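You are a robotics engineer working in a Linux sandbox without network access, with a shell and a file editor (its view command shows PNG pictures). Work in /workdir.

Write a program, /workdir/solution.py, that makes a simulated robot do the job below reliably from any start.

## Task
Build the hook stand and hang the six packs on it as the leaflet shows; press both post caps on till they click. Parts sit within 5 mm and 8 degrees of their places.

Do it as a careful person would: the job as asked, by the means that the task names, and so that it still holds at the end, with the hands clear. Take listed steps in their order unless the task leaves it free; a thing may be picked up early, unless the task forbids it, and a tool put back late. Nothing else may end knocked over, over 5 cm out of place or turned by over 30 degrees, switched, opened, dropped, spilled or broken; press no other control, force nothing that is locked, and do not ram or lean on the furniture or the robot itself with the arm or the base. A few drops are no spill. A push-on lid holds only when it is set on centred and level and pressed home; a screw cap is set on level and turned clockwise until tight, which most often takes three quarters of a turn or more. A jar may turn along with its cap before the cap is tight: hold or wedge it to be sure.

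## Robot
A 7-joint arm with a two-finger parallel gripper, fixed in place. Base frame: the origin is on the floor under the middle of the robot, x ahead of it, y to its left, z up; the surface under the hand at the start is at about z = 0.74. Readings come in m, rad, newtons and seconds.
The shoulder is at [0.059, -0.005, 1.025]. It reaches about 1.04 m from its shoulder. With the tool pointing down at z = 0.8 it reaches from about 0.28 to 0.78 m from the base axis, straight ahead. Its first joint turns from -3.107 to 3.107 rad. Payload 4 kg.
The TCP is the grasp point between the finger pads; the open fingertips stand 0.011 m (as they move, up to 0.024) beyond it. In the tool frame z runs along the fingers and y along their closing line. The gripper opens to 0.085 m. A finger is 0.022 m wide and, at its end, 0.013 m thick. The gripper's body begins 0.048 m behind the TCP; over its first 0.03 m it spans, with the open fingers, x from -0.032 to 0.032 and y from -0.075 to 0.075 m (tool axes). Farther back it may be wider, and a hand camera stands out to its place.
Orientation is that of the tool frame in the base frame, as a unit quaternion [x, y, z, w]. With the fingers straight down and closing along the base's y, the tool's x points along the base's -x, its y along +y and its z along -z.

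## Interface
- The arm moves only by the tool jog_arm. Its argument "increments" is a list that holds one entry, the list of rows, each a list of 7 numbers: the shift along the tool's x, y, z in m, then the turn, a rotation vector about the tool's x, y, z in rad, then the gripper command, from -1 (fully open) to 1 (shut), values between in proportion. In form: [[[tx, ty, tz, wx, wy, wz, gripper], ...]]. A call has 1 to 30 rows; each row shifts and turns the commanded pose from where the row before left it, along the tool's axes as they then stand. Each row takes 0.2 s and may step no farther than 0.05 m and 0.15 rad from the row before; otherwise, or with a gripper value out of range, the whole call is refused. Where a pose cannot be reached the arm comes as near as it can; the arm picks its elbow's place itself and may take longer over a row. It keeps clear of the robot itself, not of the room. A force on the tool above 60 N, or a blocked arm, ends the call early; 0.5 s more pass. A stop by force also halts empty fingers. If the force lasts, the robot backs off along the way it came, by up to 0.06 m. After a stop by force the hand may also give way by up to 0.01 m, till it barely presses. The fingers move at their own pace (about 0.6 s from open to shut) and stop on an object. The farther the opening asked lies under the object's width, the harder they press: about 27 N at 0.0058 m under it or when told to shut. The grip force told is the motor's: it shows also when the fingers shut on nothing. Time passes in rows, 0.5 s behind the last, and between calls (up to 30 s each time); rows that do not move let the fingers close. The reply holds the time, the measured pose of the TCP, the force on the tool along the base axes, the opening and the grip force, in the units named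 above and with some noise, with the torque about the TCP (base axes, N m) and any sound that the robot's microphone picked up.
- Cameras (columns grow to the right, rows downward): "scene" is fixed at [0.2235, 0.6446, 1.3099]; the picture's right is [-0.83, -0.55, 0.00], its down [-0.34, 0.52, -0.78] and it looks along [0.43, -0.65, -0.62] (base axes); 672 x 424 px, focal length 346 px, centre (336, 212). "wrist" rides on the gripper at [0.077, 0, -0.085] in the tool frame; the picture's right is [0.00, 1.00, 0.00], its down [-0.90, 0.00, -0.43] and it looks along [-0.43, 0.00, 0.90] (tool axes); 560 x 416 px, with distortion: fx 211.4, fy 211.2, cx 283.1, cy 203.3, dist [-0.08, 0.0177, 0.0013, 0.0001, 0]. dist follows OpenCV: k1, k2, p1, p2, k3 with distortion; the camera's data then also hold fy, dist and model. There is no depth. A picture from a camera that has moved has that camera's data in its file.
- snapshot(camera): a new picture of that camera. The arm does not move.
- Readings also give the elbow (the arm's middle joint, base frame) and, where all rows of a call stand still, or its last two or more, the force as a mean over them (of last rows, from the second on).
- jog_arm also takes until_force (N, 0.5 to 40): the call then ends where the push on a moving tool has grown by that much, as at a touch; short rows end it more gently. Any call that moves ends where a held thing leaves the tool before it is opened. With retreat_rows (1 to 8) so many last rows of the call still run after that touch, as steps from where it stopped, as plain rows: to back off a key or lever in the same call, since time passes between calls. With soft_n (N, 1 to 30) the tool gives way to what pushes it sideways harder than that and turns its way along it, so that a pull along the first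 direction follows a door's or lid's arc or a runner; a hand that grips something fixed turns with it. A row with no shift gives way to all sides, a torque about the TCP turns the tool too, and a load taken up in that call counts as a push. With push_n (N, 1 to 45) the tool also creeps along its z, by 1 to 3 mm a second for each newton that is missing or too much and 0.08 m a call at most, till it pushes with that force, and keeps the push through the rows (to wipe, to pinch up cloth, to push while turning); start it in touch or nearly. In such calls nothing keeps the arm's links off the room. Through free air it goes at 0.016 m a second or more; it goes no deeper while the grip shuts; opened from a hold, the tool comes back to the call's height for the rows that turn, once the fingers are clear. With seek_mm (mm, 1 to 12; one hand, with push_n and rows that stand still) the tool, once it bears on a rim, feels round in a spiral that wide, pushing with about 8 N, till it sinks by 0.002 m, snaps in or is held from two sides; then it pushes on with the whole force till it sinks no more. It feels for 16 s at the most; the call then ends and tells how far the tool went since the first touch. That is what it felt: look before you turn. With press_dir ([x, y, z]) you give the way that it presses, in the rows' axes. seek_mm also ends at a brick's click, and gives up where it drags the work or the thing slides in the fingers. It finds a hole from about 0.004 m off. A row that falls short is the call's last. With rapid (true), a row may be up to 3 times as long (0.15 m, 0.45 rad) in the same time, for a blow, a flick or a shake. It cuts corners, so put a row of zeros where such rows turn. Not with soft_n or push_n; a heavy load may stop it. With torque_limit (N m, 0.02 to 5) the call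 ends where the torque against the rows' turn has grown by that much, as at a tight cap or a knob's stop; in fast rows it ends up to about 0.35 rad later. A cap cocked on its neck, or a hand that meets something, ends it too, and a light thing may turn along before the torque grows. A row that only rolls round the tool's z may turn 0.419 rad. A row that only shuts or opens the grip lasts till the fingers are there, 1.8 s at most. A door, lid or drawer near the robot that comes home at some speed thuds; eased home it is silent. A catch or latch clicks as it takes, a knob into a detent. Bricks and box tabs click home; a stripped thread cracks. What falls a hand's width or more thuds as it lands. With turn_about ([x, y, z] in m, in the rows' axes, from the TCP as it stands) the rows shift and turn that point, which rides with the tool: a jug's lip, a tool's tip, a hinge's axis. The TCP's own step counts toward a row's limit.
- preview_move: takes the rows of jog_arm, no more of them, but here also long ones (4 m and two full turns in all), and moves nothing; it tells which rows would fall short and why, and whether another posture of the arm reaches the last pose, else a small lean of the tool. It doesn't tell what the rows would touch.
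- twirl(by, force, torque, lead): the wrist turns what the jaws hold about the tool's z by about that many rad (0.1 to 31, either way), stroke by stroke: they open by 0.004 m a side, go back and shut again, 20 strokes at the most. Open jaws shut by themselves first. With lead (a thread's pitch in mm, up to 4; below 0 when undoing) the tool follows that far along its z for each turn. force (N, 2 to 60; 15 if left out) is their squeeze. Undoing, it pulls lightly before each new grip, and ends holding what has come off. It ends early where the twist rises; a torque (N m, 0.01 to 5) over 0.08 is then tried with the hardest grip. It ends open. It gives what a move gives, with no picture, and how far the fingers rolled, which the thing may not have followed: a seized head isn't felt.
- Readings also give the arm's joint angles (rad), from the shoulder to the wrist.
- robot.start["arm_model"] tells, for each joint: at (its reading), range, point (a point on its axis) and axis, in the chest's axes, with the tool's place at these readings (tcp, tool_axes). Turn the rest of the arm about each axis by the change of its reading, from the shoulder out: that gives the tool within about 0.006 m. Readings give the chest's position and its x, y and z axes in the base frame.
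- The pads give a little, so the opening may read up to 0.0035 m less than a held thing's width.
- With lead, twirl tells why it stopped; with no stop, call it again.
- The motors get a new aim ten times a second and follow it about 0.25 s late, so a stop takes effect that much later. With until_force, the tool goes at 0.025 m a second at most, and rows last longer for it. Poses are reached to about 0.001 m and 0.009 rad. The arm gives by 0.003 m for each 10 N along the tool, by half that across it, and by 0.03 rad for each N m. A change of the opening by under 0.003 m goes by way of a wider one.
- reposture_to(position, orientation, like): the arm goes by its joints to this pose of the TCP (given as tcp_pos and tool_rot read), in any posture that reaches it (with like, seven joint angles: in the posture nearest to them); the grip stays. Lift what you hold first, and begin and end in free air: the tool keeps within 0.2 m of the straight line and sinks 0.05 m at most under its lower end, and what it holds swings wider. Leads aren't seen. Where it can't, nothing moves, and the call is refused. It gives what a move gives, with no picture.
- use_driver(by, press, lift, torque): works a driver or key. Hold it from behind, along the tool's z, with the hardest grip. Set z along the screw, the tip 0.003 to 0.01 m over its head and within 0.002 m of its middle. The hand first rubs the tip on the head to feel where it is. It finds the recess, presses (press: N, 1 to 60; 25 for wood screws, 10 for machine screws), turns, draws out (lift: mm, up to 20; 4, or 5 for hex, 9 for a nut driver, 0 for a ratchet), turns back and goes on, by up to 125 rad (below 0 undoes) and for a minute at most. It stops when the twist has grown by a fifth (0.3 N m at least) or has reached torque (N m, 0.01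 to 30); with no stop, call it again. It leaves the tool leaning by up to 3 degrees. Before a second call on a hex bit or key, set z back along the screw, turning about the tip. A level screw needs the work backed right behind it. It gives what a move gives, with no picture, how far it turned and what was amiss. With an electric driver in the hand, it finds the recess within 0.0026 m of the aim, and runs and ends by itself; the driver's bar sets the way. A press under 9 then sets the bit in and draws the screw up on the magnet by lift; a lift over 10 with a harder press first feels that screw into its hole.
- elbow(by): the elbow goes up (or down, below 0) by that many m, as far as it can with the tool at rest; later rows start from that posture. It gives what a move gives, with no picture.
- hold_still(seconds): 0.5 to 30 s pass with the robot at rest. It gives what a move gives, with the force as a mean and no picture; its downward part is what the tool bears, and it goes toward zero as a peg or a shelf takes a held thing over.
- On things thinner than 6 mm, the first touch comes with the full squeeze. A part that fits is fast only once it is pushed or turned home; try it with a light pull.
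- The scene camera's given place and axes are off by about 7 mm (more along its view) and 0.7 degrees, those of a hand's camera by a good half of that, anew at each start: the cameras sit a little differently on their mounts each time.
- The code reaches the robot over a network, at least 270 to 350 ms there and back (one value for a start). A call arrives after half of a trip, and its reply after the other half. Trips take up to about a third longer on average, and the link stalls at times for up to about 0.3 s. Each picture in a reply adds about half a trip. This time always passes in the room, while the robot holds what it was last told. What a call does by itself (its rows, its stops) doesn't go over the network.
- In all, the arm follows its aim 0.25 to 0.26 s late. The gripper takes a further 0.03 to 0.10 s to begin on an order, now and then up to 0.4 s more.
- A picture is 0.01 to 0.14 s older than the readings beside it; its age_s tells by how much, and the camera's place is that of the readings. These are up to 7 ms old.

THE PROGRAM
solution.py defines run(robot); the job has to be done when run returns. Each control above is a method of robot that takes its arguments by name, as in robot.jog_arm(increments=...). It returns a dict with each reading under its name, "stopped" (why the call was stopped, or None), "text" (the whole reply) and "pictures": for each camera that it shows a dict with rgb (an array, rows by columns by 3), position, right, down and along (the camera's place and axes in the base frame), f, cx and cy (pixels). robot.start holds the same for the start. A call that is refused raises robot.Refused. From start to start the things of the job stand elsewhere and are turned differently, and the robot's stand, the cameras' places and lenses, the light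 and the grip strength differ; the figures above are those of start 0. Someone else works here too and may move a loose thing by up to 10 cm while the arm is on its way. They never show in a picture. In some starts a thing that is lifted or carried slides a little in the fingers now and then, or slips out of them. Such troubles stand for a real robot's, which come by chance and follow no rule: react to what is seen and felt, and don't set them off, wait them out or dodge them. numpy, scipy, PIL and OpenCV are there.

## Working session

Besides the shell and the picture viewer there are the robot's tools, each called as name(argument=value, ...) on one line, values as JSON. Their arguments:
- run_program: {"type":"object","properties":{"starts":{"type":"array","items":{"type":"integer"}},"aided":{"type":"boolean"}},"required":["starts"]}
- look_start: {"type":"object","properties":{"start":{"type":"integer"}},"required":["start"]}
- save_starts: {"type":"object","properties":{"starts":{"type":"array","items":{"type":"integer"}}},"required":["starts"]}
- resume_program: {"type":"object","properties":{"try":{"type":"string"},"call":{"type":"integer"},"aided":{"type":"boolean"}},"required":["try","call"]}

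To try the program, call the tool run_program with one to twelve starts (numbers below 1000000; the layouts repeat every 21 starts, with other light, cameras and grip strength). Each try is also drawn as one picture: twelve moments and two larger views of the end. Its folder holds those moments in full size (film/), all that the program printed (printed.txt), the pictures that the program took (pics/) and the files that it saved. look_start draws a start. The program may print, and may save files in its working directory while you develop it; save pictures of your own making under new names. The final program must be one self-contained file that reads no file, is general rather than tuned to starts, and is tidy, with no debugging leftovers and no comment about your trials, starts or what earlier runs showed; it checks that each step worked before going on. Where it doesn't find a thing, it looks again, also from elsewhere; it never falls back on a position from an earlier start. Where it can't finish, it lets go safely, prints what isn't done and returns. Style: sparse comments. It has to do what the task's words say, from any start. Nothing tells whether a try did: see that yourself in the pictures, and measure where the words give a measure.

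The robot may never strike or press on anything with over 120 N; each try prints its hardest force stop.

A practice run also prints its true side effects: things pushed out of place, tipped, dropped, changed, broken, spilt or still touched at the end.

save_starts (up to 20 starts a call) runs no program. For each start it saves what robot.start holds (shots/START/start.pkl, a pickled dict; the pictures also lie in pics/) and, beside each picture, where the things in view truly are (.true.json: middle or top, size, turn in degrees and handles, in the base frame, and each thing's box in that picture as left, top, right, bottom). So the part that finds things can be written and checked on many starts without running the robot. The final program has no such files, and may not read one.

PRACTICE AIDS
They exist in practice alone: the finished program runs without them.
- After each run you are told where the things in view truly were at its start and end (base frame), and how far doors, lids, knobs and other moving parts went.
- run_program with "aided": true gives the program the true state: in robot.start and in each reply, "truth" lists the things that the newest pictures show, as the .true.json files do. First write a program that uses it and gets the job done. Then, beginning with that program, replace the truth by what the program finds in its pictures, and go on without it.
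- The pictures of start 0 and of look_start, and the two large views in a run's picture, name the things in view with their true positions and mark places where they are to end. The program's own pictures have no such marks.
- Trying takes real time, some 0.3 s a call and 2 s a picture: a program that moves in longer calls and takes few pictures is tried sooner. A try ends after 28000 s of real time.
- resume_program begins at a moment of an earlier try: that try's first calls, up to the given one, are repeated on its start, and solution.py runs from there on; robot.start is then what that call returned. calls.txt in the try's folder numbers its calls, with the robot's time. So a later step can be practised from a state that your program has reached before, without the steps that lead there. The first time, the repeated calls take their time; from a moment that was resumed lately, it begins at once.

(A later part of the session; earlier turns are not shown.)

```bash
cd /workdir && cat src/c_x_find.py src/d_kin.py src/e_world.py
```

```text
# ---------------------------------------------------------------- finding things

def tilted(axis, *degrees):
    return [rot(axis, d * DEG) for d in degrees]


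class Kind:
    """A sort of thing: its body, its outlines and coloured areas, and the ways in which it may rest."""

    def __init__(self, name, body, edges, areas=None, rests=(np.eye(4),), twins=(), turns=24, flat=False, spots=None):
        self.name, self.body, self.edges, self.rests, self.flat = name, body, edges, rests, flat
        self.twins = np.array([np.eye(4), *twins])
        self.some_twins = self.twins[::len(self.twins) // 8 or 1]
        self.areas = []
        for shape, colour in areas or edges:
            shown = np.nonzero(shape.tint > 0)[0]
            some = shown[::len(shown) // 130 + 1]
            self.areas.append((shape.skin[some], shape.skin_area[some] * shape.tint[some, None] * len(shown) / len(some), colour))
        self.resting = self._resting(rests, turns)
        arms = np.linalg.norm(np.cross((body.corners - body.centre)[:, None], np.eye(3)), axis=2).max(0)
        size = np.ptp(body.corners, axis=0)
        self.length = np.eye(3)[size.argmax()] * (size.max() > 1.8 * np.median(size))
        self.loose = (8, 8, 0.1, 0.02, 0.02, 3) if flat else (4, 4, 4, *np.clip(6 * MM / arms / DEG, 2, 12))
        self.spots = self.areas[0][0][::len(self.areas[0][0]) // 20 + 1] if spots is None else np.array(spots) * MM

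    def aligned(self, T, like):
        """Of the poses that look the same as T, the one nearest to like."""
        if len(self.twins) > 2:
            return pose(T[:3, 3], axes_from(T[:3, 2], like[:3, 0]))
        return min((T @ twin for twin in self.twins), key=lambda A: apart(A, like)[1])

    def off(self, T, goal):
        """How far the middle of the thing at T is from the goal, and how far it is turned."""
        middle = pose(self.body.centre)
        return apart(self.aligned(T, goal) @ middle, goal @ middle)

    def overlaps(self, A, B):
        return np.mean(self.body.depth(apply(inv(B) @ A, shape_cloud(self.body).points.reshape(-1, 3))).min(1) < 2 * MM) > 0.25

    def _resting(self, rests, turns):
        poses, ways = [], []
        for (way, rest), lift in itertools.product(enumerate(rests), (0,) if self.flat else (0, 8 * MM)):
            alike = sum(abs((rest @ twin @ inv(rest))[2, 2] - 1) < 1e-6 for twin in self.twins)
            for k in range(-(-turns // alike)):
                T = rot(Z, k * 2 * np.pi / turns) @ rest @ pose(-self.body.centre)
                T[2, 3] += lift - apply(T, self.body.corners)[:, 2].min()
                poses.append(T), ways.append(way)
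        return np.array(poses), np.array(ways)


HALF_TURN = [rot(Z, np.pi)]
ROUND = tilted(Z, *range(15, 360, 15))
KINDS = {kind.name: kind for kind in [
    Kind('base', BASE, [(BASE, 'dark'), (STRIP, 'yellow')], [(STRIP, 'yellow'), (PLATE_FACE, 'slate')], turns=48, flat=True),
    Kind('tray', TRAY, [(TRAY_FACE, 'wood')], twins=HALF_TURN, flat=True),
    Kind('board', BOARD, [(BOARD_FACE, 'wood')], twins=HALF_TURN, flat=True),
    Kind('leaflet', LEAFLET, [(PANEL, 'dark')], [(PANEL, 'dark'), (MARGIN, 'paper')], flat=True),
    Kind('post', POST, [(POST, 'chrome')], rests=tilted(X, 0, 90), twins=ROUND, turns=48,
         spots=[(0, 0, z) for z in range(5, 190, 12)]),
    Kind('bar', BAR, [(BAR, 'dark')], rests=tilted(X, 0, 90, 180), twins=HALF_TURN, turns=72,
         spots=[(x, 0, z) for x in np.linspace(-128, 128, 11) for z in (8, 20)]),
    Kind('cap', CAP, [(CAP, 'red')], rests=tilted(X, 0, 90, 180), twins=ROUND, turns=8),
    Kind('hook', HOOK, [(HOOK, 'chrome')], rests=[rot(X, 0.06)] + tilted(Y, 90, -90), turns=48,
         spots=[ROD[0] + s * (ROD[1] - ROD[0]) for s in np.linspace(0.1, 1, 11)] + [(ROD[1] + ROD[2]) / 2]
         + [(x, 0, z) for x in (-5, 5) for z in (22, 36)]),
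    Kind('sign', SIGN, [(SIGN_FACE, 'yellow')], None, tilted(X, 0, 90), HALF_TURN, 36),
    *[Kind(colour, PACK, [(PACK, colour)], [(PACK, colour), (PRINT, colour + ' print')],
           tilted(X, 0, 25, 50, 85) + tilted(Y, 90), HALF_TURN, 16)
      for colour in ('blue', 'orange', 'green')]]}


class Judge:
    """Marks poses of a kind by how well its colours fill its outline in the pictures; about 1 at best."""

    def __init__(self, kind, pics, others, floors=()):
        self.kind, self.pics, self.others, self.floors = kind, pics, others, floors
        self.images = {}

    def image(self, pic, colour):
        if (pic, colour) not in self.images:
            self.images[pic, colour] = pic.evidence(colour) * blank_out(pic, self.others)
        return self.images[pic, colour]

    def cover(self, poses, pics):
        score, whole, centre = np.zeros(len(poses)), 0.0, self.kind.body.centre
        for (points, areas, colour), pic in itertools.product(self.kind.areas, pics):
            rel = inv(pic.T) @ poses
            eye = inv(rel)[:, :3, 3] - centre
            shown = np.maximum(eye @ areas.T - (areas * (points - centre)).sum(1), 0) / (eye ** 2).sum(1, keepdims=True)
            uv = pic.project(*np.swapaxes(rel[:, :3].astype(np.float32) @ np.c_[points, np.ones(len(points))].T.astype(np.float32), 0, 1))
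            score += (shown * pic.sample(self.image(pic, colour), uv)).sum(1)
            whole += shown[0] @ (0.05 + pic.sample(np.abs(self.image(pic, colour)), uv[0]))
        return score / whole

    def polish(self, T, pics, spread=1.0):
        """Jiggles the pose T towards the best cover."""
        body, loose = self.kind.body, not self.kind.flat
        shift, spin = max(6 * MM, 0.09 * body.radius), np.clip(0.012 / body.radius, 0.08, 0.22)
        sigma = np.array([shift, shift, 5 * MM * loose, spin * loose, spin * loose, spin]) * spread
        T = T @ pose(body.centre)
        for _ in range(7):
            x = RANDOM.normal(size=(80, 6)) * sigma
            x[0] = 0
            poses = pose(T[:3, 3] + x[:, :3], turn(x[:, 3:]) @ T[:3, :3]) @ pose(-body.centre)
            sunk = np.maximum(TABLE - 1 * MM - (poses[:, 2, :3] @ body.corners.T).min(1) - poses[:, 2, 3], 0)
            poses[:, 2, 3] += sunk
            x[:, 2] += sunk
            best = x[np.argsort(-self.cover(poses, pics))[:8]]
            step = best.mean(0)
            T = pose(T[:3, 3] + step[:3], turn(step[3:]) @ T[:3, :3])
            sigma = (0.35 * sigma + 0.5 * np.sqrt(best.var(0) + 0.5 * step ** 2)) * (sigma > 0)
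        return T @ pose(-body.centre)

    def ground(self, T):
        """The low corners of the thing at T, and how far they are above what lies under them."""
        points = apply(T, self.kind.body.corners)
        gaps = points[:, 2] - TABLE
        for shape, F in self.floors:
            gaps = np.minimum(gaps, (np.abs(apply(inv(F), points)) - shape.solids[0].corners.max(0)).max(1))
        return points[gaps < 15 * MM], gaps[gaps < 15 * MM]

    def fit(self, T, pics, reach=0, loose=None, pivot=None):
        kind = self.kind
        frame = T @ pose(kind.body.centre if pivot is None else pivot)
        return fit(kind.edges, T, pics, loose or kind.loose, frame, self.others, None if kind.flat else self.ground, reach)

    def mark(self, T, share, pics):
        """From 0 to 1. A standing post mirrors the bench, so its colour tells nothing; few things lie upside down."""
        if not share or self.kind.name == 'post' and T[2, 2] > 0.9:
            return 0.7 * share
        return share * soft(self.cover(T[None], pics)[0], 0.2, 1.1) * (0.85 if T[2, 2] < -0.7 else 1)

    def trim(self, T, pics, **options):
        """The pose that the edges give near T, and its mark."""
        found = [self.fit(T, pics, reach, **options) for reach in (0, 10)]
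        return max(((T, self.mark(T, share, pics)) for T, share in found), key=lambda f: f[1])

    def near(self, point, yaw=np.eye(4), ways=3):
        """The best pose of a thing that rests on about that point in whatever way, and its mark."""
        pics = facing(self.pics, point + Z * 0.02, 5)
        if not pics:
            return pose(point), 0.0
        poses, rests = self.kind.resting
        shifts = np.r_[[0 * X], rot(Z, np.arange(6) * np.pi / 3)[:, :3, 0], 2 * rot(Z, np.arange(6) * np.pi / 3 + 0.5)[:, :3, 0]]
        shifts = shifts[:max(1, 2000 // len(poses))] * 0.16 * self.kind.body.radius
        poses = pose((shifts + point)[:, None]) @ yaw @ poses
        poses, rests = poses.reshape(-1, 4, 4), np.tile(rests, len(shifts))
        cover = self.cover(poses, pics)
        if cover.max() < -0.25:
            return poses[0], 0.0
        order = np.argsort(-cover)
        firsts = order[np.sort(np.unique(rests[order], return_index=True)[1])[:ways]]
        poses = np.array([self.polish(T, pics) for T in poses[firsts[cover[firsts] >= cover.max() - 0.25]]])
        cover = self.cover(poses, pics)
        found = max((self.trim(T, pics) for T in poses[cover >= cover.max() - 0.12]), key=lambda f: f[1])
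        slides = found[0] @ pose(np.outer([0, *range(-30, 31, 5)], self.kind.length) * MM)
        k = self.cover(slides, pics).argmax()
        return max(found, self.trim(slides[k], pics), key=lambda f: f[1]) if k else found

    def spots(self, area, count):
        """Places in the area where the kind's colour shows, the likeliest first."""
        kind = self.kind
        images = [self.image(pic, kind.areas[0][2]) for pic in self.pics]
        levels, rim = {}, int(kind.body.radius / area.cell) + 2
        best = np.full(area.size, -np.inf, np.float32)
        for T in kind.resting[0]:
            total = np.zeros(area.size, np.float32)
            for x, y, z in apply(T, kind.spots):
                h, i, j = np.abs(HEIGHTS - z).argmin(), rim + round(x / area.cell), rim + round(y / area.cell)
                if h not in levels:
                    levels[h] = np.pad(cv2.GaussianBlur(area.level(HEIGHTS[h], self.pics, images), (0, 0), 0.7), rim,
                                       constant_values=-0.5)
                total += levels[h][i:i + area.size[0], j:j + area.size[1]]
            np.maximum(best, total / len(kind.spots), out=best)
        best = cv2.GaussianBlur(best, (0, 0), 0.06 * kind.body.radius / area.cell) if kind.areas[0][2] != 'chrome' else best
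        reach = int(np.clip(kind.body.radius * 0.4, 0.01, 0.03) / area.cell)
        peaks = np.argwhere((best == ndimage.maximum_filter(best, 2 * reach + 1)) & (best > -0.65))
        return [area.point(i, j) for i, j in peaks[np.argsort(-best[tuple(peaks.T)])[:count]]]

    def search(self, area, tries, count=1):
        """Things of the kind in the area as (pose, mark), the surest first; it ends at count sure ones."""
        found, kept = [], []
        for point in self.spots(area, tries):
            found.append(self.near(point, pose(R=area.F[:3, :3])))
            kept = []
            for T, mark in sorted(found, key=lambda f: -f[1]):
                if area.holds(apply(T, self.kind.body.centre)) and not any(self.kind.overlaps(T, other) for other, _ in kept):
                    kept.append((T, mark))
            if sum(mark > 0.45 for _, mark in kept) >= count:
                break
        return kept


def blank_out(pic, things):
    """0 where the things (shape, pose) show in the picture, 1 elsewhere."""
    mask = np.ones(pic.raw.shape[:2], np.float32)
    for shape, T in things:
        for solid in shape.solids:
            uv = pic.pixels(apply(T, solid.outline))
            uv = uv[np.abs(uv).max(1) < 2000]
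            if len(uv) > 2:
                outline = cv2.convexHull(uv.round().astype(np.int32))
                cv2.fillConvexPoly(mask, outline, 0)
                cv2.polylines(mask, [outline], True, 0, 2)
    return mask


class Area:
    """A level rectangle, x by y in the frame F, as a grid of cells."""

    def __init__(self, F, x, y, cell=3 * MM):
        self.F, self.cell, (self.corner, self.far) = F, cell, np.array([x, y]).T
        self.size = tuple(int(np.ceil((b - a) / cell / 8)) * 8 for a, b in (x, y))

    def holds(self, point):
        p = apply(inv(self.F), point)[:2]
        return bool(((p > self.corner) & (p < self.far)).all())

    def point(self, i, j, height=0.0):
        x, y, z = np.broadcast_arrays(self.corner[0] + i * self.cell, self.corner[1] + j * self.cell, height)
        return np.stack([x, y, z], -1) @ self.F[:3, :3].T + self.F[:3, 3]

    def points(self, every):
        return self.point(*np.mgrid[:self.size[0]:every, :self.size[1]:every].reshape(2, -1))

    def level(self, height, pics, images):
        """The mean of what the images show at that height over each cell; near pictures count more."""
        total, weight = 0.0, 0.5
        coarse = self.point(*np.mgrid[-4.5:self.size[0] + 4:8, -4.5:self.size[1] + 4:8], height)
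        for pic, image in zip(pics, images):
            near = 1 / np.linalg.norm(coarse - pic.T[:3, 3], axis=2, keepdims=True)
            maps = cv2.resize(np.dstack([pic.pixels(coarse), near]).astype(np.float32), None, fx=8, fy=8)[8:-8, 8:-8]
            uv = np.ascontiguousarray(maps[..., :2])
            total = total + maps[..., 2] * cv2.remap(image, uv, None, cv2.INTER_LINEAR)
            weight = weight + maps[..., 2] * cv2.remap(pic.clear, uv, None, cv2.INTER_LINEAR)
        return total / weight


HEIGHTS = np.array([4, 9, 14, 20, 27, 36, 47, 60, 75, 92, 120, 160, 210]) * MM


def facing(pics, point, count):
    """The nearest few pictures that show the point."""
    around = point + 0.03 * np.array([0 * X, X, -X, Y, -Y, Z, 2 * Z])
    worth = [pic.sample(pic.clear, pic.pixels(around)).mean() ** 2 / np.linalg.norm(pic.T[:3, 3] - point) for pic in pics]
    return [pics[k] for k in np.argsort(worth)[::-1][:count] if worth[k] > 0.3]

# ---------------------------------------------------------------- kinematics

def euler(R, way):
    """Turns about z, y and z that make up R; way is the sign of the middle one."""
    return np.c_[heading(R[:, :, 2] * np.reshape(way, (-1, 1))), way * np.arccos(np.clip(R[:, 2, 2], -1, 1)),
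                 np.arctan2(R[:, 2, 1] * way, -R[:, 2, 0] * way)]


class Kinematics:
    def __init__(self, start):
        m = start['arm_model']
        chest = pose(start['chest position'], np.array(start['chest axes']).T)
        self.lo, self.hi = np.array(m['range']).T
        self.lo, self.hi = self.lo + 0.06, self.hi - 0.06
        tool = chest @ pose(m['tcp'], Rotation.from_matrix(np.array(m['tool_axes']).T).as_matrix())
        self._set(apply(chest, m['point']), unit(np.array(m['axis']) @ chest[:3, :3].T), tool)
        tool, points, axes = self.forward(-np.array([m['at']]))
        self._set(points[0], axes[0], tool[0])
        height = self.points[:, 2]
        self.upper, self.fore, self.hand = height[3] - height[1], height[5] - height[3], tool[0, 2, 3] - height[5]
        self.shoulder = np.r_[self.points[0, :2], height[1]]

    def _set(self, points, axes, tool):
        self.points, self.axes, self.tool = points, axes, tool
        self.skew = np.array([np.cross(np.eye(3), a) for a in axes])

    def forward(self, q):
        R, t = np.tile(np.eye(3), (len(q), 1, 1)), np.zeros((len(q), 3))
        points, axes = [], []
        for K, p, a, angle in zip(self.skew, self.points, self.axes, q.T[:, :, None, None]):
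            points.append(R @ p + t)
            axes.append(R @ a)
            R = R @ (np.eye(3) + np.sin(angle) * K + (1 - np.cos(angle)) * (K @ K))
            t = points[-1] - R @ p
        return pose(t, R) @ self.tool, np.stack(points, 1), np.stack(axes, 1)

    def guesses(self, T):
        """Angles of an arm without offsets, for several swings of the elbow and both ways of the wrist."""
        w = T[:, :3, 3] - self.hand * T[:, :3, 2] - self.shoulder
        far = np.linalg.norm(w, axis=1)
        bend = np.arccos(np.clip((far ** 2 - self.upper ** 2 - self.fore ** 2) / (2 * self.upper * self.fore), -0.9, 0.99))
        lift = np.arccos(w[:, 2] / far) - np.arctan2(self.fore * np.sin(bend), self.upper + self.fore * np.cos(bend))
        found = []
        for swing in (0, 0.25, -0.25, 0.5, -0.5, 0.9, -0.9):
            upper = turn(unit(w) * swing) @ (rot(Z, heading(w)) @ rot(Y, lift))[:, :3, :3]
            wrist = np.swapaxes(upper @ rot(Y, bend)[:, :3, :3], 1, 2) @ T[:, :3, :3] @ self.tool[:3, :3].T
            shoulder = euler(upper, np.where(np.cos(heading(upper[:, :, 2]) - heading(w)) < -0.5, -1, 1))
            found += [np.c_[shoulder, bend, euler(wrist, way)] for way in (1, -1)]
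        return np.stack(found, 1) * np.sign(self.axes[:, 1] + self.axes[:, 2]), far < self.upper + self.fore

    def postures(self, T, near, tries=3):
        """The best few sets of angles for each pose, with their costs; inf where a pose is not reached."""
        q, within = self.guesses(T)
        beyond = np.maximum(np.maximum(self.lo - q, q - self.hi), 0).sum(-1)
        q = np.clip(q, self.lo, self.hi)
        order = np.argsort(self.cost(q, near) + 20 * beyond, axis=1)[:, :tries]
        q = np.take_along_axis(q, order[:, :, None], 1)
        use = within[:, None] & (np.take_along_axis(beyond, order, 1) < 0.2)
        cost = np.full(use.shape, np.inf)
        if use.any():
            q[use], reached = self.solve(T[np.nonzero(use)[0]], q[use], 5, relax=False)
            cost[use] = np.where(reached, self.cost(q[use], near), np.inf)
        return q, cost

    def cost(self, q, near):
        return self.strain(q) + 0.15 * np.abs(q - near).max(-1)

    def solve(self, T, q, rounds=16, relax=True):
        """Angles near q for the poses T, and whether each pose is reached."""
        mid, half = (self.hi + self.lo) / 2, (self.hi - self.lo) / 2
        for k in range(rounds + 1):
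            now, points, axes = self.forward(q)
            spin = Rotation.from_matrix(T[:, :3, :3] @ np.swapaxes(now[:, :3, :3], 1, 2)).as_rotvec()
            error = np.c_[T[:, :3, 3] - now[:, :3, 3], 0.3 * spin]
            if k == rounds:
                return q, np.linalg.norm(error, axis=1) < 1 * MM
            J = np.concatenate([np.cross(axes, now[:, None, :3, 3] - points), 0.3 * axes], 2)
            u = (q - mid) / half
            free = J * (1.02 - np.abs(u) ** 8)[:, :, None]
            back = free @ np.linalg.inv(np.swapaxes(J, 1, 2) @ free + 1e-4 * np.eye(6))
            ease = (-0.25 * u ** 9 - 0.05 * q * (np.arange(7) == 2)) * (relax and k < rounds - 5)
            step = ease + (back @ (error - (ease[:, None] @ J)[:, 0])[:, :, None])[:, :, 0]
            q = np.clip(q + step / np.maximum(1, np.abs(step).max(1, keepdims=True) / 0.35), self.lo, self.hi)

    def strain(self, q):
        """A cost that grows near the joints' ends, the stretched elbow and the straight wrist."""
        room = np.minimum(q - self.lo, self.hi - q)
        return (np.exp(-room / 0.15).sum(-1) + 1.5 * np.exp(-(q[..., 5] / 0.3) ** 2) + 0.3 * np.abs(q[..., 2])
                + 0.6 * (q[..., 5] < 0))


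# ---------------------------------------------------------------- keeping clear

class Cloud:
    """Points over a moving body, in small bunches so that far ones are ruled out at once."""

    def __init__(self, points, size=32):
        bunches = [points]
        while len(bunches[0]) > size:
            order = [b[np.argsort(b[:, np.ptp(b, axis=0).argmax()])] for b in bunches]
            bunches = [half for b in order for half in np.array_split(b, 2)]
        self.points = np.array([b[np.arange(len(bunches[0])) % len(b)] for b in bunches])
        self.centres = self.points.mean(1)
        self.radii = np.linalg.norm(self.points - self.centres[:, None], axis=2).max(1)


CLOUDS = {}


def hand_cloud(opening):
    key = int(round(opening))
    if key not in CLOUDS:
        solids = hand_shape(key).solids
        tips = Shape(solids[0:2] + solids[5:7], step=3, patch=3.5)
        rest = Shape([solids[2], solids[7]] + solids[10:], step=0, patch=7)
        CLOUDS[key] = Cloud(np.r_[tips.edge, tips.skin, rest.skin, rest.corners])
    return CLOUDS[key]


def shape_cloud(shape):
    if shape not in CLOUDS:
        dense = Shape(shape.solids, step=0, patch=5)
        CLOUDS[shape] = Cloud(np.r_[dense.skin, dense.corners])
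    return CLOUDS[shape]


def gap(cloud, poses, things, enough=20 * MM):
    """How far the cloud stays from the things (shape, pose) at each of its poses, up to enough."""
    least = np.full(len(poses), enough)
    centres = apply(poses, cloud.centres)
    for shape, T in things:
        near = np.linalg.norm(centres - apply(T, shape.centre), axis=2) - cloud.radii - shape.radius < enough
        i, k = np.nonzero(near)
        if len(i):
            back = inv(T)
            close = shape.depth(apply(back, centres[i, k])).min(1) - cloud.radii[k] < least[i]
            i, k = i[close], k[close]
            for s in range(0, len(i), 400):
                local = apply(back @ poses[i[s:s + 400]], cloud.points[k[s:s + 400]])
                np.minimum.at(least, i[s:s + 400], shape.depth(local.reshape(-1, 3)).reshape(len(local), -1).min(1))
    return least


def arm_gap(joints, things):
    """How far the arm's links stay from the things; joints holds points on its axes."""
    s = np.linspace(0, 1, 7)[:, None]
    points = np.concatenate([joints[:, None, a] * (1 - s) + joints[:, None, b] * s for a, b in ((2, 3), (3, 5), (5, 6))], 1)
    least = np.full(len(points), np.inf)
    for shape, T in things:
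        if (np.linalg.norm(points - apply(T, shape.centre), axis=2) < shape.radius + 0.08).any():
            depth = shape.depth(apply(inv(T), points.reshape(-1, 3))).reshape(len(points), -1)
            least = np.minimum(least, depth.min(1) - 0.05)
    return least
```

```bash
cd /workdir && cat src/f_arm.py src/g_grips.py
```

```text
# ---------------------------------------------------------------- the arm

class Trouble(Exception):
    """A step did not go as planned."""


class NoWay(Trouble):
    """The arm cannot get there from where it is."""


MAST = [(bulk(upright(-55, 165, (740, 1700), 78)), np.eye(4))]
COLUMN = MAST + [(bulk(upright(60, 0, (740, 1080), 55), box((-130, 140), 130, (680, 745))), np.eye(4))]
GIVE = 0.3 * MM
CLUTTER = [(bulk(box(3000, 3000, (-500, 112))), pose(Z * TABLE))]
WAYS = np.array([Z] + [turn(Z * k * 2 * np.pi / n) @ turn(Y * slant) @ Z
                       for slant, n in ((0.26, 4), (0.52, 8), (0.8, 8)) for k in range(n)])


class Arm:
    def __init__(self, robot, obstacles, hazard):
        self.robot, self.obstacles, self.hazard = robot, obstacles, hazard
        self.kin = Kinematics(robot.start)
        self.lens = Lens()
        self.command, self.load, self.clicked, self.bias = -1.0, None, False, np.zeros(3)
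        self.note(robot.start)

    def note(self, reply, aim=None):
        """Takes in a reply. aim is the commanded pose, where that is known."""
        self.reply, self.stopped = reply, reply['stopped']
        self.T = pose(reply['tcp_pos'] + self.bias, Rotation.from_quat(reply['tool_rot']).as_matrix())
        self.q = np.array(reply['joint angles'])
        self.opening = reply['opening'] / MM
        self.force = np.array(reply['contact_force'])
        self.aim = shifted(self.T, -self.force * GIVE) if aim is None or self.stopped else aim
        self.clicked = self.clicked or 'snap' in str(reply.get('heard'))
        if self.load and self.opening < 1:
            self.load = None
            raise Trouble('the part left the fingers')
        return reply

    def jog(self, rows, **options):
        aim = None if 'push_n' in options else functools.reduce(np.matmul, untwist(np.array(rows)), self.aim)
        try:
            self.note(self.robot.jog_arm(increments=[[[*map(float, row), self.command] for row in rows]], **options), aim)
        except self.robot.Refused as refusal:
            raise Trouble(f'a move was refused: {refusal}') from None

    def follow(self, poses, **options):
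        """Runs through the poses, one a row; says whether it got to the end."""
        rows = [twist(inv(a) @ b) for a, b in zip([self.aim, *poses], poses)]
        for k in range(0, len(rows), 30):
            self.jog(rows[k:k + 30], **options)
            if self.stopped:
                return False
        return True

    def line(self, *goals, step=0.025, **options):
        poses = [self.aim]
        for goal in goals:
            far, angle = apart(poses[-1], goal)
            poses += list(between(poses[-1], goal, int(max(far / step, angle / 0.1)) + 1))
        return self.follow(poses[1:], **options)

    def settle(self, goal, points=((0, 0, 0),), within=0.7 * MM):
        """Trims the pose till the given points of the tool are where the goal puts them."""
        for _ in range(2):
            if np.linalg.norm(apply(self.T, points) - apply(goal, points), axis=1).max() < within:
                break
            self.jog([0.7 * twist(inv(self.T) @ goal), np.zeros(6)])

    def ease(self):
        """Gives way to what pushes on the tool."""
        if np.linalg.norm(self.force) > 3:
            self.line(self.T)

    def fingers(self, opening):
        self.command = float(np.clip(1 - opening / 42.5, -1, 1))
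        self.jog(np.zeros((1, 6)))

    def pause(self):
        self.note(self.robot.hold_still(seconds=0.5), self.aim)

    def look(self):
        self.pause()
        pic = Picture(self.robot.snapshot(camera='wrist')['pictures']['wrist'], self.lens, self.opening)
        error = pic.tool[:3, 3] - self.T[:3, 3]
        self.bias, self.T, self.aim = self.bias + error, shifted(self.T, error), shifted(self.aim, error)
        return pic

    def body_gap(self, T, things, enough, opening=None):
        least = gap(hand_cloud(self.opening if opening is None else opening), T, things, enough)
        if self.load:
            least = np.minimum(least, gap(shape_cloud(self.load[0]), T @ self.load[1], things, enough))
        return least

    def room(self, q, enough=20 * MM):
        """The least gap between the room and the arm, the hand and its load, for each set of angles."""
        things = self.obstacles()
        T, joints, _ = self.kin.forward(q)
        return np.minimum(arm_gap(joints, things + MAST), self.body_gap(T, things + COLUMN, enough))

    def sweep(self, a, b):
        return a + np.linspace(0, 1, int(np.abs(b - a) @ [45, 45, 25, 35, 15, 20, 8]) + 3)[:, None] * (b - a)

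    def free(self, a, b, margin):
        """Whether the straight join keeps its distance from all that is known and, but for its ends, stays high."""
        q = self.sweep(a, b)
        T = self.kin.forward(q)[0]
        ends = [(k, np.linalg.norm(T[:, :3, 3] - T[k, :3, 3], axis=1), np.linalg.norm(T[:, :2, 3] - T[k, :2, 3], axis=1))
                for k in (0, -1)]
        over = self.body_gap(T, CLUTTER, 1 * MM)
        if (over < np.minimum.reduce([0 * over] + [over[k] - 10 * MM + 1.0 * aside for k, _, aside in ends])).any():
            return False
        least = self.room(q, margin)
        need = np.minimum.reduce([np.full(len(q), margin)] + [least[k] - 1 * MM + 0.25 * far for k, far, _ in ends])
        return bool((least >= need - 1e-9).all())

    def lifts(self, q):
        """Postures over and behind the one given, and one high in the open."""
        T = self.kin.forward(q[None])[0][0]
        inward = -unit(T[:3, 3] * [1, 1, 0]) * max(np.hypot(*T[:2, 3]) - 0.42, 0)
        poses = np.array([shifted(T, Z * up + inward * share) for up, share in
                          ((0.05, 0), (0.12, 0), (0.2, 0), (0.08, 0.3), (0.16, 0.5), (0.22, 0.9))]
                         + [T @ at(z=-50), shifted(T @ at(z=-70), Z * 0.07)])
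        near, reached = self.kin.solve(poses, np.tile(q, (len(poses), 1)), 10, relax=False)
        return [*near[reached & (np.abs(near - q).max(1) < 1.3)], np.array([heading(T[:3, 3]), 0.1, 0, 1.55, 0, 1.15, q[6]])]

    def escape(self, q):
        """Postures that work their way from q up into the open, found by trial."""
        chain = [q]
        for _ in range(8):
            T, x = self.kin.forward(chain[-1][None])[0][0], RANDOM.normal(size=(40, 6)) * np.repeat([0.03, 0.15], 3)
            near, reached = self.kin.solve(pose(T[:3, 3] + x[:, :3] + 0.02 * Z, turn(x[:, 3:]) @ T[:3, :3]),
                                           chain[-1] + RANDOM.normal(size=(40, 7)) * 0.1, 10, relax=False)
            worth = np.where(reached, 3 * self.room(near, 0.05) + x[:, 2] - 0.03 * self.kin.strain(near), -np.inf)
            chain += itertools.islice((near[k] for k in np.argsort(-worth)[:10] if self.free(chain[-1], near[k], 4 * MM)), 1)
        return chain[1:]

    def link(self, nodes, margin):
        """The shortest chain of free joins from the first of the postures to the second, or None."""
        nodes = np.array(nodes)
        nodes = nodes[(self.room(nodes) > 3 * MM) | (np.arange(len(nodes)) < 2)]
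        cost, checked = np.abs(nodes[:, None] - nodes) @ [1, 1, 0.5, 1, 0.3, 0.4, 0.1], set()
        if self.load:
            s = np.array([0.1, 0.3, 0.5, 0.7, 0.9])[:, None, None, None]
            T = self.kin.forward((nodes[:, None] * s + nodes * (1 - s)).reshape(-1, 7))[0]
            cost *= 1 + self.hazard(apply(T @ self.load[1], self.load[0].centre)).reshape(-1, *cost.shape).mean(0)
        cost += 0.7
        while True:
            far, before = csgraph.dijkstra(cost, indices=1, return_predecessors=True)
            if not np.isfinite(far[0]):
                return None
            chain = [0]
            while chain[-1] != 1:
                chain.append(before[chain[-1]])
            for a, b in zip(chain, chain[1:]):
                if (a, b) not in checked and not self.free(nodes[a], nodes[b], margin):
                    cost[a, b] = cost[b, a] = np.inf
                    break
                checked.add((a, b))
            else:
                return nodes[chain[1:]]

    def route(self, goal):
        nodes = [self.q, goal, *self.lifts(self.q), *self.lifts(goal)]
        for margin, trials in ((25, 0), (10, 0), (10, 1), (4, 1)):
            for q in (self.q, goal) * trials:
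                nodes += self.escape(q)
            chain = self.link(nodes, margin * MM)
            if chain is not None:
                return chain
        raise NoWay('no free way for the arm')

    def swing(self, goal, depth=0):
        """Goes by the joints, in as many stretches as the controller needs to take it straight."""
        T = self.kin.forward(self.sweep(self.q, goal))[0]
        p, middle = T[:, :3, 3], (self.q + goal) / 2
        chord = unit(p[-1] - p[0])
        off = np.linalg.norm(p - p[0] - np.outer(np.clip((p - p[0]) @ chord, 0, np.linalg.norm(p[-1] - p[0])), chord), axis=1)
        if depth > 2 or off.max() < 0.15 and p[:, 2].min() > p[[0, -1], 2].min() - 0.035:
            try:
                self.note(self.robot.reposture_to(position=(p[-1] - self.bias).tolist(), like=goal.tolist(),
                                                  orientation=Rotation.from_matrix(T[-1, :3, :3]).as_quat().tolist()), T[-1])
            except self.robot.Refused:
                if depth > 1:
                    raise NoWay('the arm found no way') from None
            else:
                if self.stopped:
                    raise Trouble('the arm was stopped on its way')
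                return
        self.swing(middle, depth + 1)
        self.swing(goal, depth + 1)

    def travel(self, goal):
        for q in self.route(goal):
            self.swing(q)

    def approach(self, T, q):
        """Travels to the pose T, in a posture like q."""
        near, reached = self.kin.solve(T[None], q[None], 10, relax=False)
        if not reached[0]:
            raise Trouble('a pose is out of reach')
        self.travel(near[0])

    def choose(self, poses, costs, margin=15 * MM):
        """The cheapest of the poses that is reached with room to spare, and its angles."""
        q, cost = self.kin.postures(poses, self.q)
        cost = cost + np.asarray(costs)[:, None]
        order = [k for k in np.argsort(cost, axis=None) if np.isfinite(cost.flat[k])]
        for s in range(0, len(order), 12):
            some = q.reshape(-1, 7)[order[s:s + 12]]
            good = np.nonzero(self.room(some, margin) >= margin)[0]
            if len(good):
                return order[s + good[0]] // q.shape[1], some[good[0]]
        return None, None

    def view(self, target, distance, wish=Z, slant=0.0, roll=None, besides=(), hiders=(), length=0 * X):
        """Takes a picture of target from about that far and from the way wished, unlike the pictures besides.

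        Gives None where the camera cannot get there.
        """
        if not self.load and self.opening < 80 and self.body_gap(self.T[None], self.obstacles(), 10 * MM, 85)[0] > 8 * MM:
            self.fingers(85)
        inward = heading(-target)
        poses, costs = [], []
        for way in WAYS @ turn(Z * inward).T:
            cost = 2.5 * abs(np.arccos(min(way @ unit(wish), 1)) - slant) + 4 * abs(way[:2] @ length[:2])
            cost += sum(4 * np.exp(-(np.linalg.norm(way - unit(pic.T[:3, 3] - target)) / 0.5) ** 2) for pic in besides)
            around = target + 0.012 * np.array([X, -X, Y, -Y, Z])
            cost += sum(3 * shape.blocks(apply(inv(T), target + way * distance), apply(inv(T), around)).mean() for shape, T in hiders)
            for spin, scale in itertools.product(np.arange(-3, 5) * np.pi / 4, (1, 1.25, 1.6)):
                yaw = (inward if roll is None else roll) + spin
                poses.append(pose(target + way * distance * scale, axes_from(-way, np.array([-np.sin(yaw), np.cos(yaw), 0]))))
                costs.append(cost + (0.2 if roll is None else 1.0) * abs(spin) + 3 * (scale - 1))
        poses = np.array(poses) @ rot(X, -0.1) @ inv(MOUNT)
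        costs = np.array(costs) + 60 * np.maximum(-self.body_gap(poses, CLUTTER, 1 * MM), 0)
        for _ in range(4):
            k, q = self.choose(poses, costs, 22 * MM)
            if k is None:
                break
            try:
                self.travel(q)
                return self.look()
            except NoWay:
                costs[np.linalg.norm(poses[:, :3, 3] - poses[k, :3, 3], axis=1) < 0.06] += 10
        note('no view', target)  #dbg
        return None


# ---------------------------------------------------------------- grips

class Grips:
    """The ways to hold a shape, as tool poses in its frame.

    A family gives the points to hold, the closing line, the width there, the turns in degrees about that line,
    how far the fingertips go past the point, and a cost.
    """

    def __init__(self, shape, *families):
        rows = []
        for points, closing, width, angles, depths, cost in families:
            down = Y if closing[2] else -Z
            for (k, point), angle, (j, depth), side in itertools.product(enumerate(points), angles, enumerate(depths), (1, -1)):
                z, y = turn(closing * angle * DEG) @ down, closing * side
                T = pose((point + z * (depth - finger_tip(width))) * MM, np.c_[np.cross(y, z), y, z])
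                way_in = np.array([T @ at(z=-back) for back in (0, 15, 35)])
                if gap(hand_cloud(width + 8), way_in, [(shape, np.eye(4))]).min() > 2 * MM and (
                        gap(hand_cloud(width + 1), T[None], [(shape, np.eye(4))])[0] > 0.2 * MM):
                    rows.append((T, width, cost + 0.25 * (k + j) + 0.6 * abs(angle) * DEG))
        self.T, self.width, self.cost = map(np.array, zip(*rows))


def both_ways(*angles):
    return sorted({s * a for a in angles for s in (1, -1)})


PACK_GRIPS = Grips(PACK, ([(0, 0, 56), (0, 0, 44), (0, 0, 33)], X, 50, (0, 10, 20, 25, 30, 35, 40, 50, 60, 75, 90, 110, 180), (14, 8, 3), 0),
                   ([(0, 0, 64)], X, 50, (0, 10, 20, 25), (6, 3.5), 0.7),
                   ([(0, -4, 48), (0, -4, 33)], X, 50, (30, 40, 50, 60, 120, 130, 140, 150), (4,), 0.7),
                   ([(0, 0, 20), (0, 0, 10)], X, 50, (45, 60, 75, 90, 110, 130), (8, 3), 1),
                   ([(0, 0, 52), (0, 0, 38)], Y, 20, (0, 10, 20, 30, 45, 60, 90, 120), (14, 6), 0.8))
GRIPS = {
    'post': Grips(POST, ([(0, 0, 138), (0, 0, 115)], X, 16, (0, 15, 30, 45, 60, 75, 90), (12, 6), 0)),
    'bar': Grips(BAR, ([(0, 0, 14), (40, 0, 14)], Y, 6, both_ways(0, 15, 30, 45), (9, 4), 0),
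                 ([(0, 0, 12)], Z, 24, (0, 20, 160, 180), (7,), 3)),
    'cap': Grips(CAP, ([(0, 0, 11)], X, 22, (0, 15, 30, 45, 55, 90, 125, 135), (7, 4, 1), 0)),
    'hook': Grips(HOOK, ([(0, 0, 22), (0, 0, 25)], Y, 12.8, both_ways(0, 15, 30, 45), (7, 3), 0),
                  *[([(s * 4, 0, z)], Y, 12.8, s * np.array(angles), (7, 3), 0.3) for s in (-1, 1)
                    for z, angles in ((16, (30, 40, 50)), (21, (45, 60, 75)), (25, (75, 90, 105, 120)))],
                  ([(0, 0, 20.5)], Z, 41, (60, 75, 90, 105, 120, -60, -75, -90, -105, -120), (5,), 3),
                  ([(0, 0, 30)], X, 19, both_ways(0, 15, 30, 45), (10, 2, -2), 1.2)),
    'sign': Grips(SIGN, ([(0, 0, 80), (30, 0, 80)], Y, 4, both_ways(0, 15, 30, 45), (12,), 0),
                  ([(21.5, 0, 72)], Z, 50, (0, 180), (5,), 3)),
    'blue': PACK_GRIPS, 'orange': PACK_GRIPS, 'green': PACK_GRIPS}
BACK = 60


def hold_costs(arm, paths, grips, widths, things):
    """For each path of a part and each grip, the cost of holding it along the path and the angles at its end.

    The open hand must also get away backwards from the end. The cost is inf where this cannot be done.
    """
    tools = (paths[:, None] @ grips[None, :, None]).reshape(-1, paths.shape[1], 4, 4)
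    width, end = np.tile(widths, len(paths)), tools[:, -1]
    least = np.where((end[:, 2, 2] < 0.05) & (np.linalg.norm(end[:, :3, 3] - arm.kin.hand * end[:, :3, 2] - arm.kin.shoulder, axis=1)
                                               < arm.kin.upper + arm.kin.fore), 12 * MM, -1)
    checks = [(end, 8, 0), (end, 0, 0), (end @ at(z=-20), 8, 0), (end @ at(z=-40), 10, 2 * MM), (end @ at(z=-BACK), 12, 5 * MM)]
    for poses, wider, spare in checks + [(tools[:, k], 0, 0) for k in range(paths.shape[1] - 1)]:
        for w in np.unique(width[least > 1.5 * MM]):
            some = np.nonzero((least > 1.5 * MM) & (width == w))[0]
            least[some] = np.minimum(least[some], gap(hand_cloud(w + wider), poses[some], things + COLUMN, 12 * MM + spare) - spare)
    cost, angles = np.full(len(end), np.inf), np.zeros((len(end), 7))
    some = np.nonzero(least > 1.5 * MM)[0]
    if len(some):
        q, strain = arm.kin.postures(end[some], arm.q, 2)
        i, k = np.nonzero(np.isfinite(strain))
        if len(i):
            chain = [q[i, k]]
            for poses in (end @ at(z=-BACK), tools[:, 0]):
                near, reached = arm.kin.solve(poses[some[i]], q[i, k], 5, relax=False)
                strain[i, k] += np.where(reached & (np.abs(near - q[i, k]).max(1) < 0.8), 0.5 * arm.kin.strain(near), np.inf)
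                chain.append(near)
            room = arm_gap(arm.kin.forward(np.concatenate(chain))[1], things + MAST).reshape(3, -1).min(0)
            strain[i, k] += np.where(room > 6 * MM, 0, np.inf)
        lean = np.arccos(np.clip(-end[some, 2, 2], -1, 1))
        cost[some] = 0.6 * strain.min(1) + 0.8 * lean ** 2 + 3 * np.exp(-(least[some] - 1.5 * MM) / (1.7 * MM))
        angles[some] = q[np.arange(len(some)), strain.argmin(1)]
    return cost.reshape(len(paths), -1), angles.reshape(len(paths), -1, 7)
```

```bash
cd /workdir && cat src/h_job.py
```

```text
# ---------------------------------------------------------------- what is where

COUNTS = {'sign': 1, 'blue': 2, 'green': 2, 'orange': 2, 'cap': 2, 'bar': 1, 'hook': 3}
SURE = 0.3


class Part:
    """A part of the kit. A lost one is sought round the point last; its old pose is still kept clear of.

    doubts counts down the tries that are left to get it out of the stand's way.
    """

    def __init__(self, kind, T=None, mark=1.0, last=None):
        self.kind, self.T, self.mark, self.last = kind, T, mark, last
        self.slot, self.pics, self.failed = None, [], []
        self.doubts = 0 if kind.name in ('post', 'bar', 'sign') else 6

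    @property
    def lost(self):
        return self.last is not None

    @property
    def centre(self):
        return self.last if self.lost else apply(self.T, self.kind.body.centre)


def levelled(kind, T):
    """T without the lean that a part standing on a flat face cannot have."""
    if kind.name == 'hook' or T[2, 2] < np.cos((12 if kind.name in ('cap', 'sign') else 4) * DEG):
        return T
    middle = pose(kind.body.centre)
    return pose((T @ middle)[:3, 3], axes_from(Z, T[:3, 0])) @ inv(middle)


class Scene:
    """What is where, and the looking that it takes to know."""

    def __init__(self, robot):
        self.arm = Arm(robot, self.obstacles, self.hazard)
        self.fixed, self.parts, self.held = [(bulk(box(3000, 3000, (-100, 300))), pose(Z * TABLE))], [], None
        self.stand = self.top = self.tray = self.board = self.leaflet = self.bench = None

    def things(self, *but):
        return [(part.kind.body, part.T) for part in self.parts if part.T is not None and part not in (self.held, *but)]

    def obstacles(self, *but):
        return self.fixed + ([] if self.stand is None else [(BASE, self.stand)]) + self.things(*but)

    def hazard(self, points):
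        """How ill a part would land from each of the points: off the bench's edge, or in the stand."""
        over_stand = (np.abs(apply(inv(self.stand), points)[:, :2]) < (0.15, 0.07)).all(1)
        return 6 * soft(-apply(inv(self.tray), points)[:, 0], 0.165, 0.08) + 1.5 * over_stand

    def loose(self, *but):
        return [part for part in self.parts if not part.slot and part not in (self.held, *but)]

    def has(self, name):
        """How many parts of that kind are on the stand."""
        return sum(part.kind.name == name for part in self.parts if part.slot)

    def judge(self, kind, pics, *but):
        """A judge that is not misled by known things which hide the kind or look like it."""
        others = self.things(*but, *[part for part in self.parts if part.lost])
        others += {'hook': [(RACK, self.tray), (LEAFLET, self.leaflet)], 'post': [(RACK, self.tray), (LEAFLET, self.leaflet)],
                   'bar': [(BASE, self.stand), (LEAFLET, self.leaflet)], 'sign': [(STRIP, self.stand)]}.get(kind.name, [])
        if self.arm.load:
            others += [(self.arm.load[0], pic.tool @ self.arm.load[1]) for pic in pics]
        return Judge(kind, pics, others, [(TRAY_FACE, self.tray), (BOARD_FACE, self.board), (BASE, self.stand)])

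    def views(self, *wishes):
        pics = [self.arm.view(target, distance, **options) for target, distance, options in wishes]
        return [pic for pic in pics if pic]

    def close_ups(self, point, count, distance, slant, besides=(), **options):
        pics = []
        for _ in range(count):
            pics += self.views((point, distance, dict(slant=slant, besides=[*besides, *pics], **options)))
        return pics

    def portraits(self, part, count=2, slant=0.5, besides=()):
        """Close-ups of a part, from across its length and past what stands about."""
        kind = part.kind
        return self.close_ups(apply(part.T, kind.body.centre), count, 0.13 + 0.7 * kind.body.radius, slant, besides,
                              hiders=self.obstacles(part), length=part.T[:3, :3] @ kind.length)

    def search(self, kind, pics, area, count=1):
        """Parts of the kind that are not known yet, as (pose, mark); none that would be inside a fixture."""
        found = self.judge(kind, pics).search(area, count + (5 if kind.name == 'hook' else 3), count)
        return [(T, mark) for T, mark in found if self.bench.holds(T[:3, 3])
                and gap(shape_cloud(kind.body), T[None], self.fixed[2:])[0] > -12 * MM]

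    def find_base(self, pics):
        area = Area(pose(Z * TABLE), (-0.1, 0.85), (-0.75, 0.8), 5 * MM)
        for bearing, radius in ((12, 0.45), (55, 0.45), (-35, 0.45), (30, 0.6), (-10, 0.6), (75, 0.4)):
            pics += self.views((apply(rot(Z, bearing * DEG), [radius, 0, TABLE]), 0.5, {}))
            balance(self.arm.lens, pics, area.points(2), 0.6)
            for T, mark in Judge(KINDS['base'], pics, []).search(area, 7)[:1]:
                note('base', mark)  #dbg
                if mark > 0.25:
                    return T
        raise Trouble('the base is nowhere to be seen')

    def find_fixtures(self, pics):
        """The tray lies left of the base, the board right of it and the leaflet behind."""
        def facing_out(T, out):
            return T if T[:3, 0] @ out > 0 else T @ HALF_TURN[0]

        base, others = self.stand[:3, 3], [(BASE, self.stand)]
        radial = pose(base) @ rot(Z, heading(base))
        found = Judge(KINDS['tray'], pics, others).search(Area(radial, (-0.25, 0.35), (0.15, 0.45), 8 * MM), 2)
        if not found or found[0][1] < SURE:
            return False
        self.tray = facing_out(found[0][0], base)
        found = Judge(KINDS['board'], pics, others).search(Area(self.tray, (-0.15, 0.15), (-0.75, -0.45), 8 * MM), 2)
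        if not found or found[0][1] < SURE:
            return False
        self.board = facing_out(found[0][0], self.tray[:3, 0])
        judge, near = Judge(KINDS['leaflet'], pics, []), facing(pics, apply(self.tray @ at(210, -300), PANEL.centre), 6)
        if not near:
            return False
        grid = np.array([self.tray @ at(x, y) @ rot(Z, a) for x in range(140, 300, 12) for y in range(-440, -170, 12) for a in (-0.1, 0, 0.1)])
        self.leaflet, mark = judge.trim(judge.polish(grid[judge.cover(grid, near).argmax()], near, 0.4), near)
        note('fixtures', found[0][1], mark)  #dbg
        return mark > SURE

    def set_fixtures(self):
        self.bench = Area(self.tray, (-0.27, 0.4), (-0.8, 0.3))
        self.fixed = [(GROUND, pose(Z * TABLE)), (BOARD, self.board), (LEAFLET, self.leaflet)] + [
            (shape, self.tray) for shape in (TRAY, RACK, SHELVES, NEXT_BENCH)]

    def survey(self):
        arm, pics = self.arm, []
        arm.line(lifted(arm.T, max(1100 - arm.T[2, 3] / MM, 1)))
        self.stand = self.find_base(pics)
        base = self.stand[:3, 3]
        for spread, out, far in ((30, 0.1, 0.5), (42, 0.0, 0.52), (20, 0.15, 0.46)):
            pics += self.views(*[(apply(rot(Z, k * spread * DEG), base + unit(base * [1, 1, 0]) * out * (k == 0)), far, {})
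                                 for k in (1, 0, -1)])
            balance(arm.lens, pics, Area(pose(base) @ rot(Z, heading(base)), (-0.12, 0.15), (-0.35, 0.35)).points(3))
            self.stand, = calibrate(arm.lens, [(KINDS['base'].edges, self.stand)], pics)
            if self.find_fixtures(pics):
                break
        else:
            raise Trouble('the tray, the board and the leaflet are not all to be seen')
        self.set_fixtures()
        self.fixed += CLUTTER + [(bulk(box(180, (-100, 40), (0, 210))), self.board)]
        places = [(-170, -600), (90, -580), (-190, -380), (-190, -150), (-190, 90), (60, 130), (190, 60), (110, -90)]
        pics += self.views(*[(apply(self.tray @ at(*place), 0 * X), 0.33, {}) for place in places])
        out = heading(self.tray[:3, 0])
        pics += self.views(*[(base + self.tray[:3, 1] * aside, far, dict(roll=out + roll, wish=Z + self.tray[:3, :2] @ lean))
                             for aside, far, roll, lean in ((0.05, 0.24, np.pi / 2, (0, 0)), (0, 0.3, np.pi, (0, 0)),
                                                            (0, 0.3, 0.0, (-0.5, 0)), (-0.04, 0.24, -np.pi / 2, (0, 0.3)))])
        balance(arm.lens, pics, Area(self.tray, (-0.2, 0.18), (-0.76, -0.12)).points(3))
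        self.stand, self.tray, self.board = calibrate(
            arm.lens, [(KINDS[name].edges, T) for name, T in (('base', self.stand), ('tray', self.tray), ('board', self.board))], pics)
        self.leaflet = Judge(KINDS['leaflet'], pics, []).trim(self.leaflet, facing(pics, apply(self.leaflet, PANEL.centre), 6))[0]
        self.set_fixtures()
        self.top, self.parts = self.stand, [Part(KINDS['post'], self.board @ T) for T in HOLDERS]
        for name, count in COUNTS.items():
            found = self.search(KINDS[name], pics, self.bench, count)
            parts = [Part(KINDS[name], T, mark) for T, mark in found[:count] if mark > 0.15]
            self.parts += parts + [Part(KINDS[name], last=base) for _ in range(count - len(parts))]
            note(name, *[mark for _, mark in found])  #dbg
        for part in self.parts:
            if part.lost or part.mark < 0.42:
                with contextlib.suppress(Trouble):
                    self.locate(part)
        note('survey', dump=self)  #dbg

    def inspect(self, part):
        """Looks closely at a loose part; says whether it is about where it was."""
        kind, point = part.kind, apply(part.T, part.kind.body.centre)
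        pics = self.portraits(part)
        judge = self.judge(kind, pics, part)
        found = [judge.trim(part.T, pics)]
        if kind.name != 'post' or found[0][1] < SURE:
            low = apply(part.T, kind.body.corners)[:, 2].min()
            found.append(judge.near(np.r_[point[:2], low if low > TABLE + 0.06 else TABLE]))
        T, mark = max(found, key=lambda f: f[1])
        note('inspect', kind.name, *[f[1] for f in found], part=(part, T))  #dbg
        if mark > SURE:
            part.T, part.mark, part.pics, part.last = levelled(kind, T), mark, pics, None
        return mark > SURE

    def locate(self, part):
        """Makes sure where a loose part is: at its place, else round that, on top of the stand or anywhere on the bench."""
        if not part.lost and self.inspect(part):
            return
        part.last, part.doubts, old, pics = part.centre, 6, part.T, []
        below, aloft = np.r_[part.last[:2], TABLE], apply(self.stand, Z * 0.17)
        places = [apply(self.tray @ at(x, y), 0 * X) for x in (-170, 20, 200) for y in range(150, -760, -220)]
        places = [aloft] * self.has('bar') + sorted(places, key=lambda p: np.linalg.norm(p - below))
        for place, slant in [(below, 0.3), (below, 0.75)] + [(place, 0.3) for place in places]:
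            pics = pics[-4:] + self.close_ups(place, 2, 0.3, slant, pics[-2:], hiders=self.obstacles(part))
            for T, mark in self.search(part.kind, pics, Area(pose(place), (-0.22, 0.22), (-0.22, 0.22)))[:3]:
                note('candidate', part.kind.name, mark, T[:3, 3])  #dbg
                if mark > 0.2:
                    part.T = T
                    if self.inspect(part):
                        return
                    part.T = old
        raise Trouble(f'a {part.kind.name} part is nowhere to be seen')

    def check_neighbours(self, part):
        """Looks in a part's close-ups whether the loose parts beside it still lie as they did."""
        for other in self.loose(part):
            if other.lost or np.linalg.norm(other.centre - part.centre) > 0.07 + other.kind.body.radius:
                continue
            T, mark = self.judge(other.kind, part.pics, other).trim(other.T, part.pics)
            note('neighbour', other.kind.name, mark, other.kind.off(T, other.T)[0] * 1000, part=(other, T))  #dbg
            if mark < SURE or other.kind.off(T, other.T)[0] > 3 * MM:
                self.locate(other)

    def check_stand(self, pics):
        """Says whether the stand is where it was; if not, it is found anew, with all that is on it."""
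        kind = KINDS['base']
        T, share = self.judge(kind, pics).fit(self.stand, pics)
        shift = np.linalg.norm(apply(T, STRIP.corners) - apply(self.stand, STRIP.corners), axis=1).max()
        note('stand', share, shift * 1000, twist(inv(self.stand) @ T) * 1000)  #dbg
        if share > 0.65 and shift < (3 if self.has('bar') else 1.5) * MM:
            return True
        pics = self.close_ups(self.stand[:3, 3], 2, 0.42, 0.3)
        T, share = self.judge(kind, pics).fit(self.stand, pics, 10)
        if share < 0.7:
            judge = self.judge(kind, pics, *[part for part in self.parts if part.slot])
            found = [judge.trim(self.stand, pics)] + judge.search(Area(self.stand, (-0.2, 0.2), (-0.2, 0.2), 5 * MM), 4)
            T, mark = max(found, key=lambda f: f[1])
            if mark < 0.25:
                raise Trouble('the stand is nowhere to be seen')
        self.move_stand(T)
        pics += self.close_ups(self.stand[:3, 3], 2, 0.3, 0.3)
        judge = self.judge(kind, pics)
        T, share = max((judge.fit(self.stand @ at(x), pics, 10) for x in (0, -15, 15)), key=lambda f: f[1])
        note('stand anew', share, twist(inv(self.stand) @ T) * 1000)  #dbg
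        if share > 0.55:
            self.move_stand(T)
        self.follow_lean(pics)
        return False

    def move_stand(self, T):
        self.move_top(T @ inv(self.stand) @ self.top)
        self.stand = T

    def move_top(self, T):
        motion, self.top = untwist(twist(T @ inv(self.top))), untwist(twist(T))
        for part in self.parts:
            if part.slot:
                part.T = motion @ part.T

    def follow_lean(self, pics):
        """The posts have play in their sockets, so the top of the stand leans as it is loaded."""
        if self.has('cap') < 2:
            return
        others = self.things(*[part for part in self.parts if part.kind.name in ('post', 'bar', 'cap')])
        others += [(self.arm.load[0], pic.tool @ self.arm.load[1]) for pic in pics if self.arm.load]
        pivot = at(0, POST_Y, 27)
        frames = [self.top @ pivot @ lean for lean in tilted(X, 0, 1.2, -1.2)]
        T, share = max((fit([(BAR_IN_PLACE, 'dark'), (CAPS_IN_PLACE, 'red')], F @ inv(pivot), pics,
                            (1.5, 0.1, 0.1, 0.7, 0.05, 0.5), F, others) for F in frames), key=lambda f: f[1])
        note('lean', share, apply(inv(self.stand) @ T, np.array([0, 40, 172]) * MM) * 1000)  #dbg
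        if share > 0.3:
            self.move_top(T)
```

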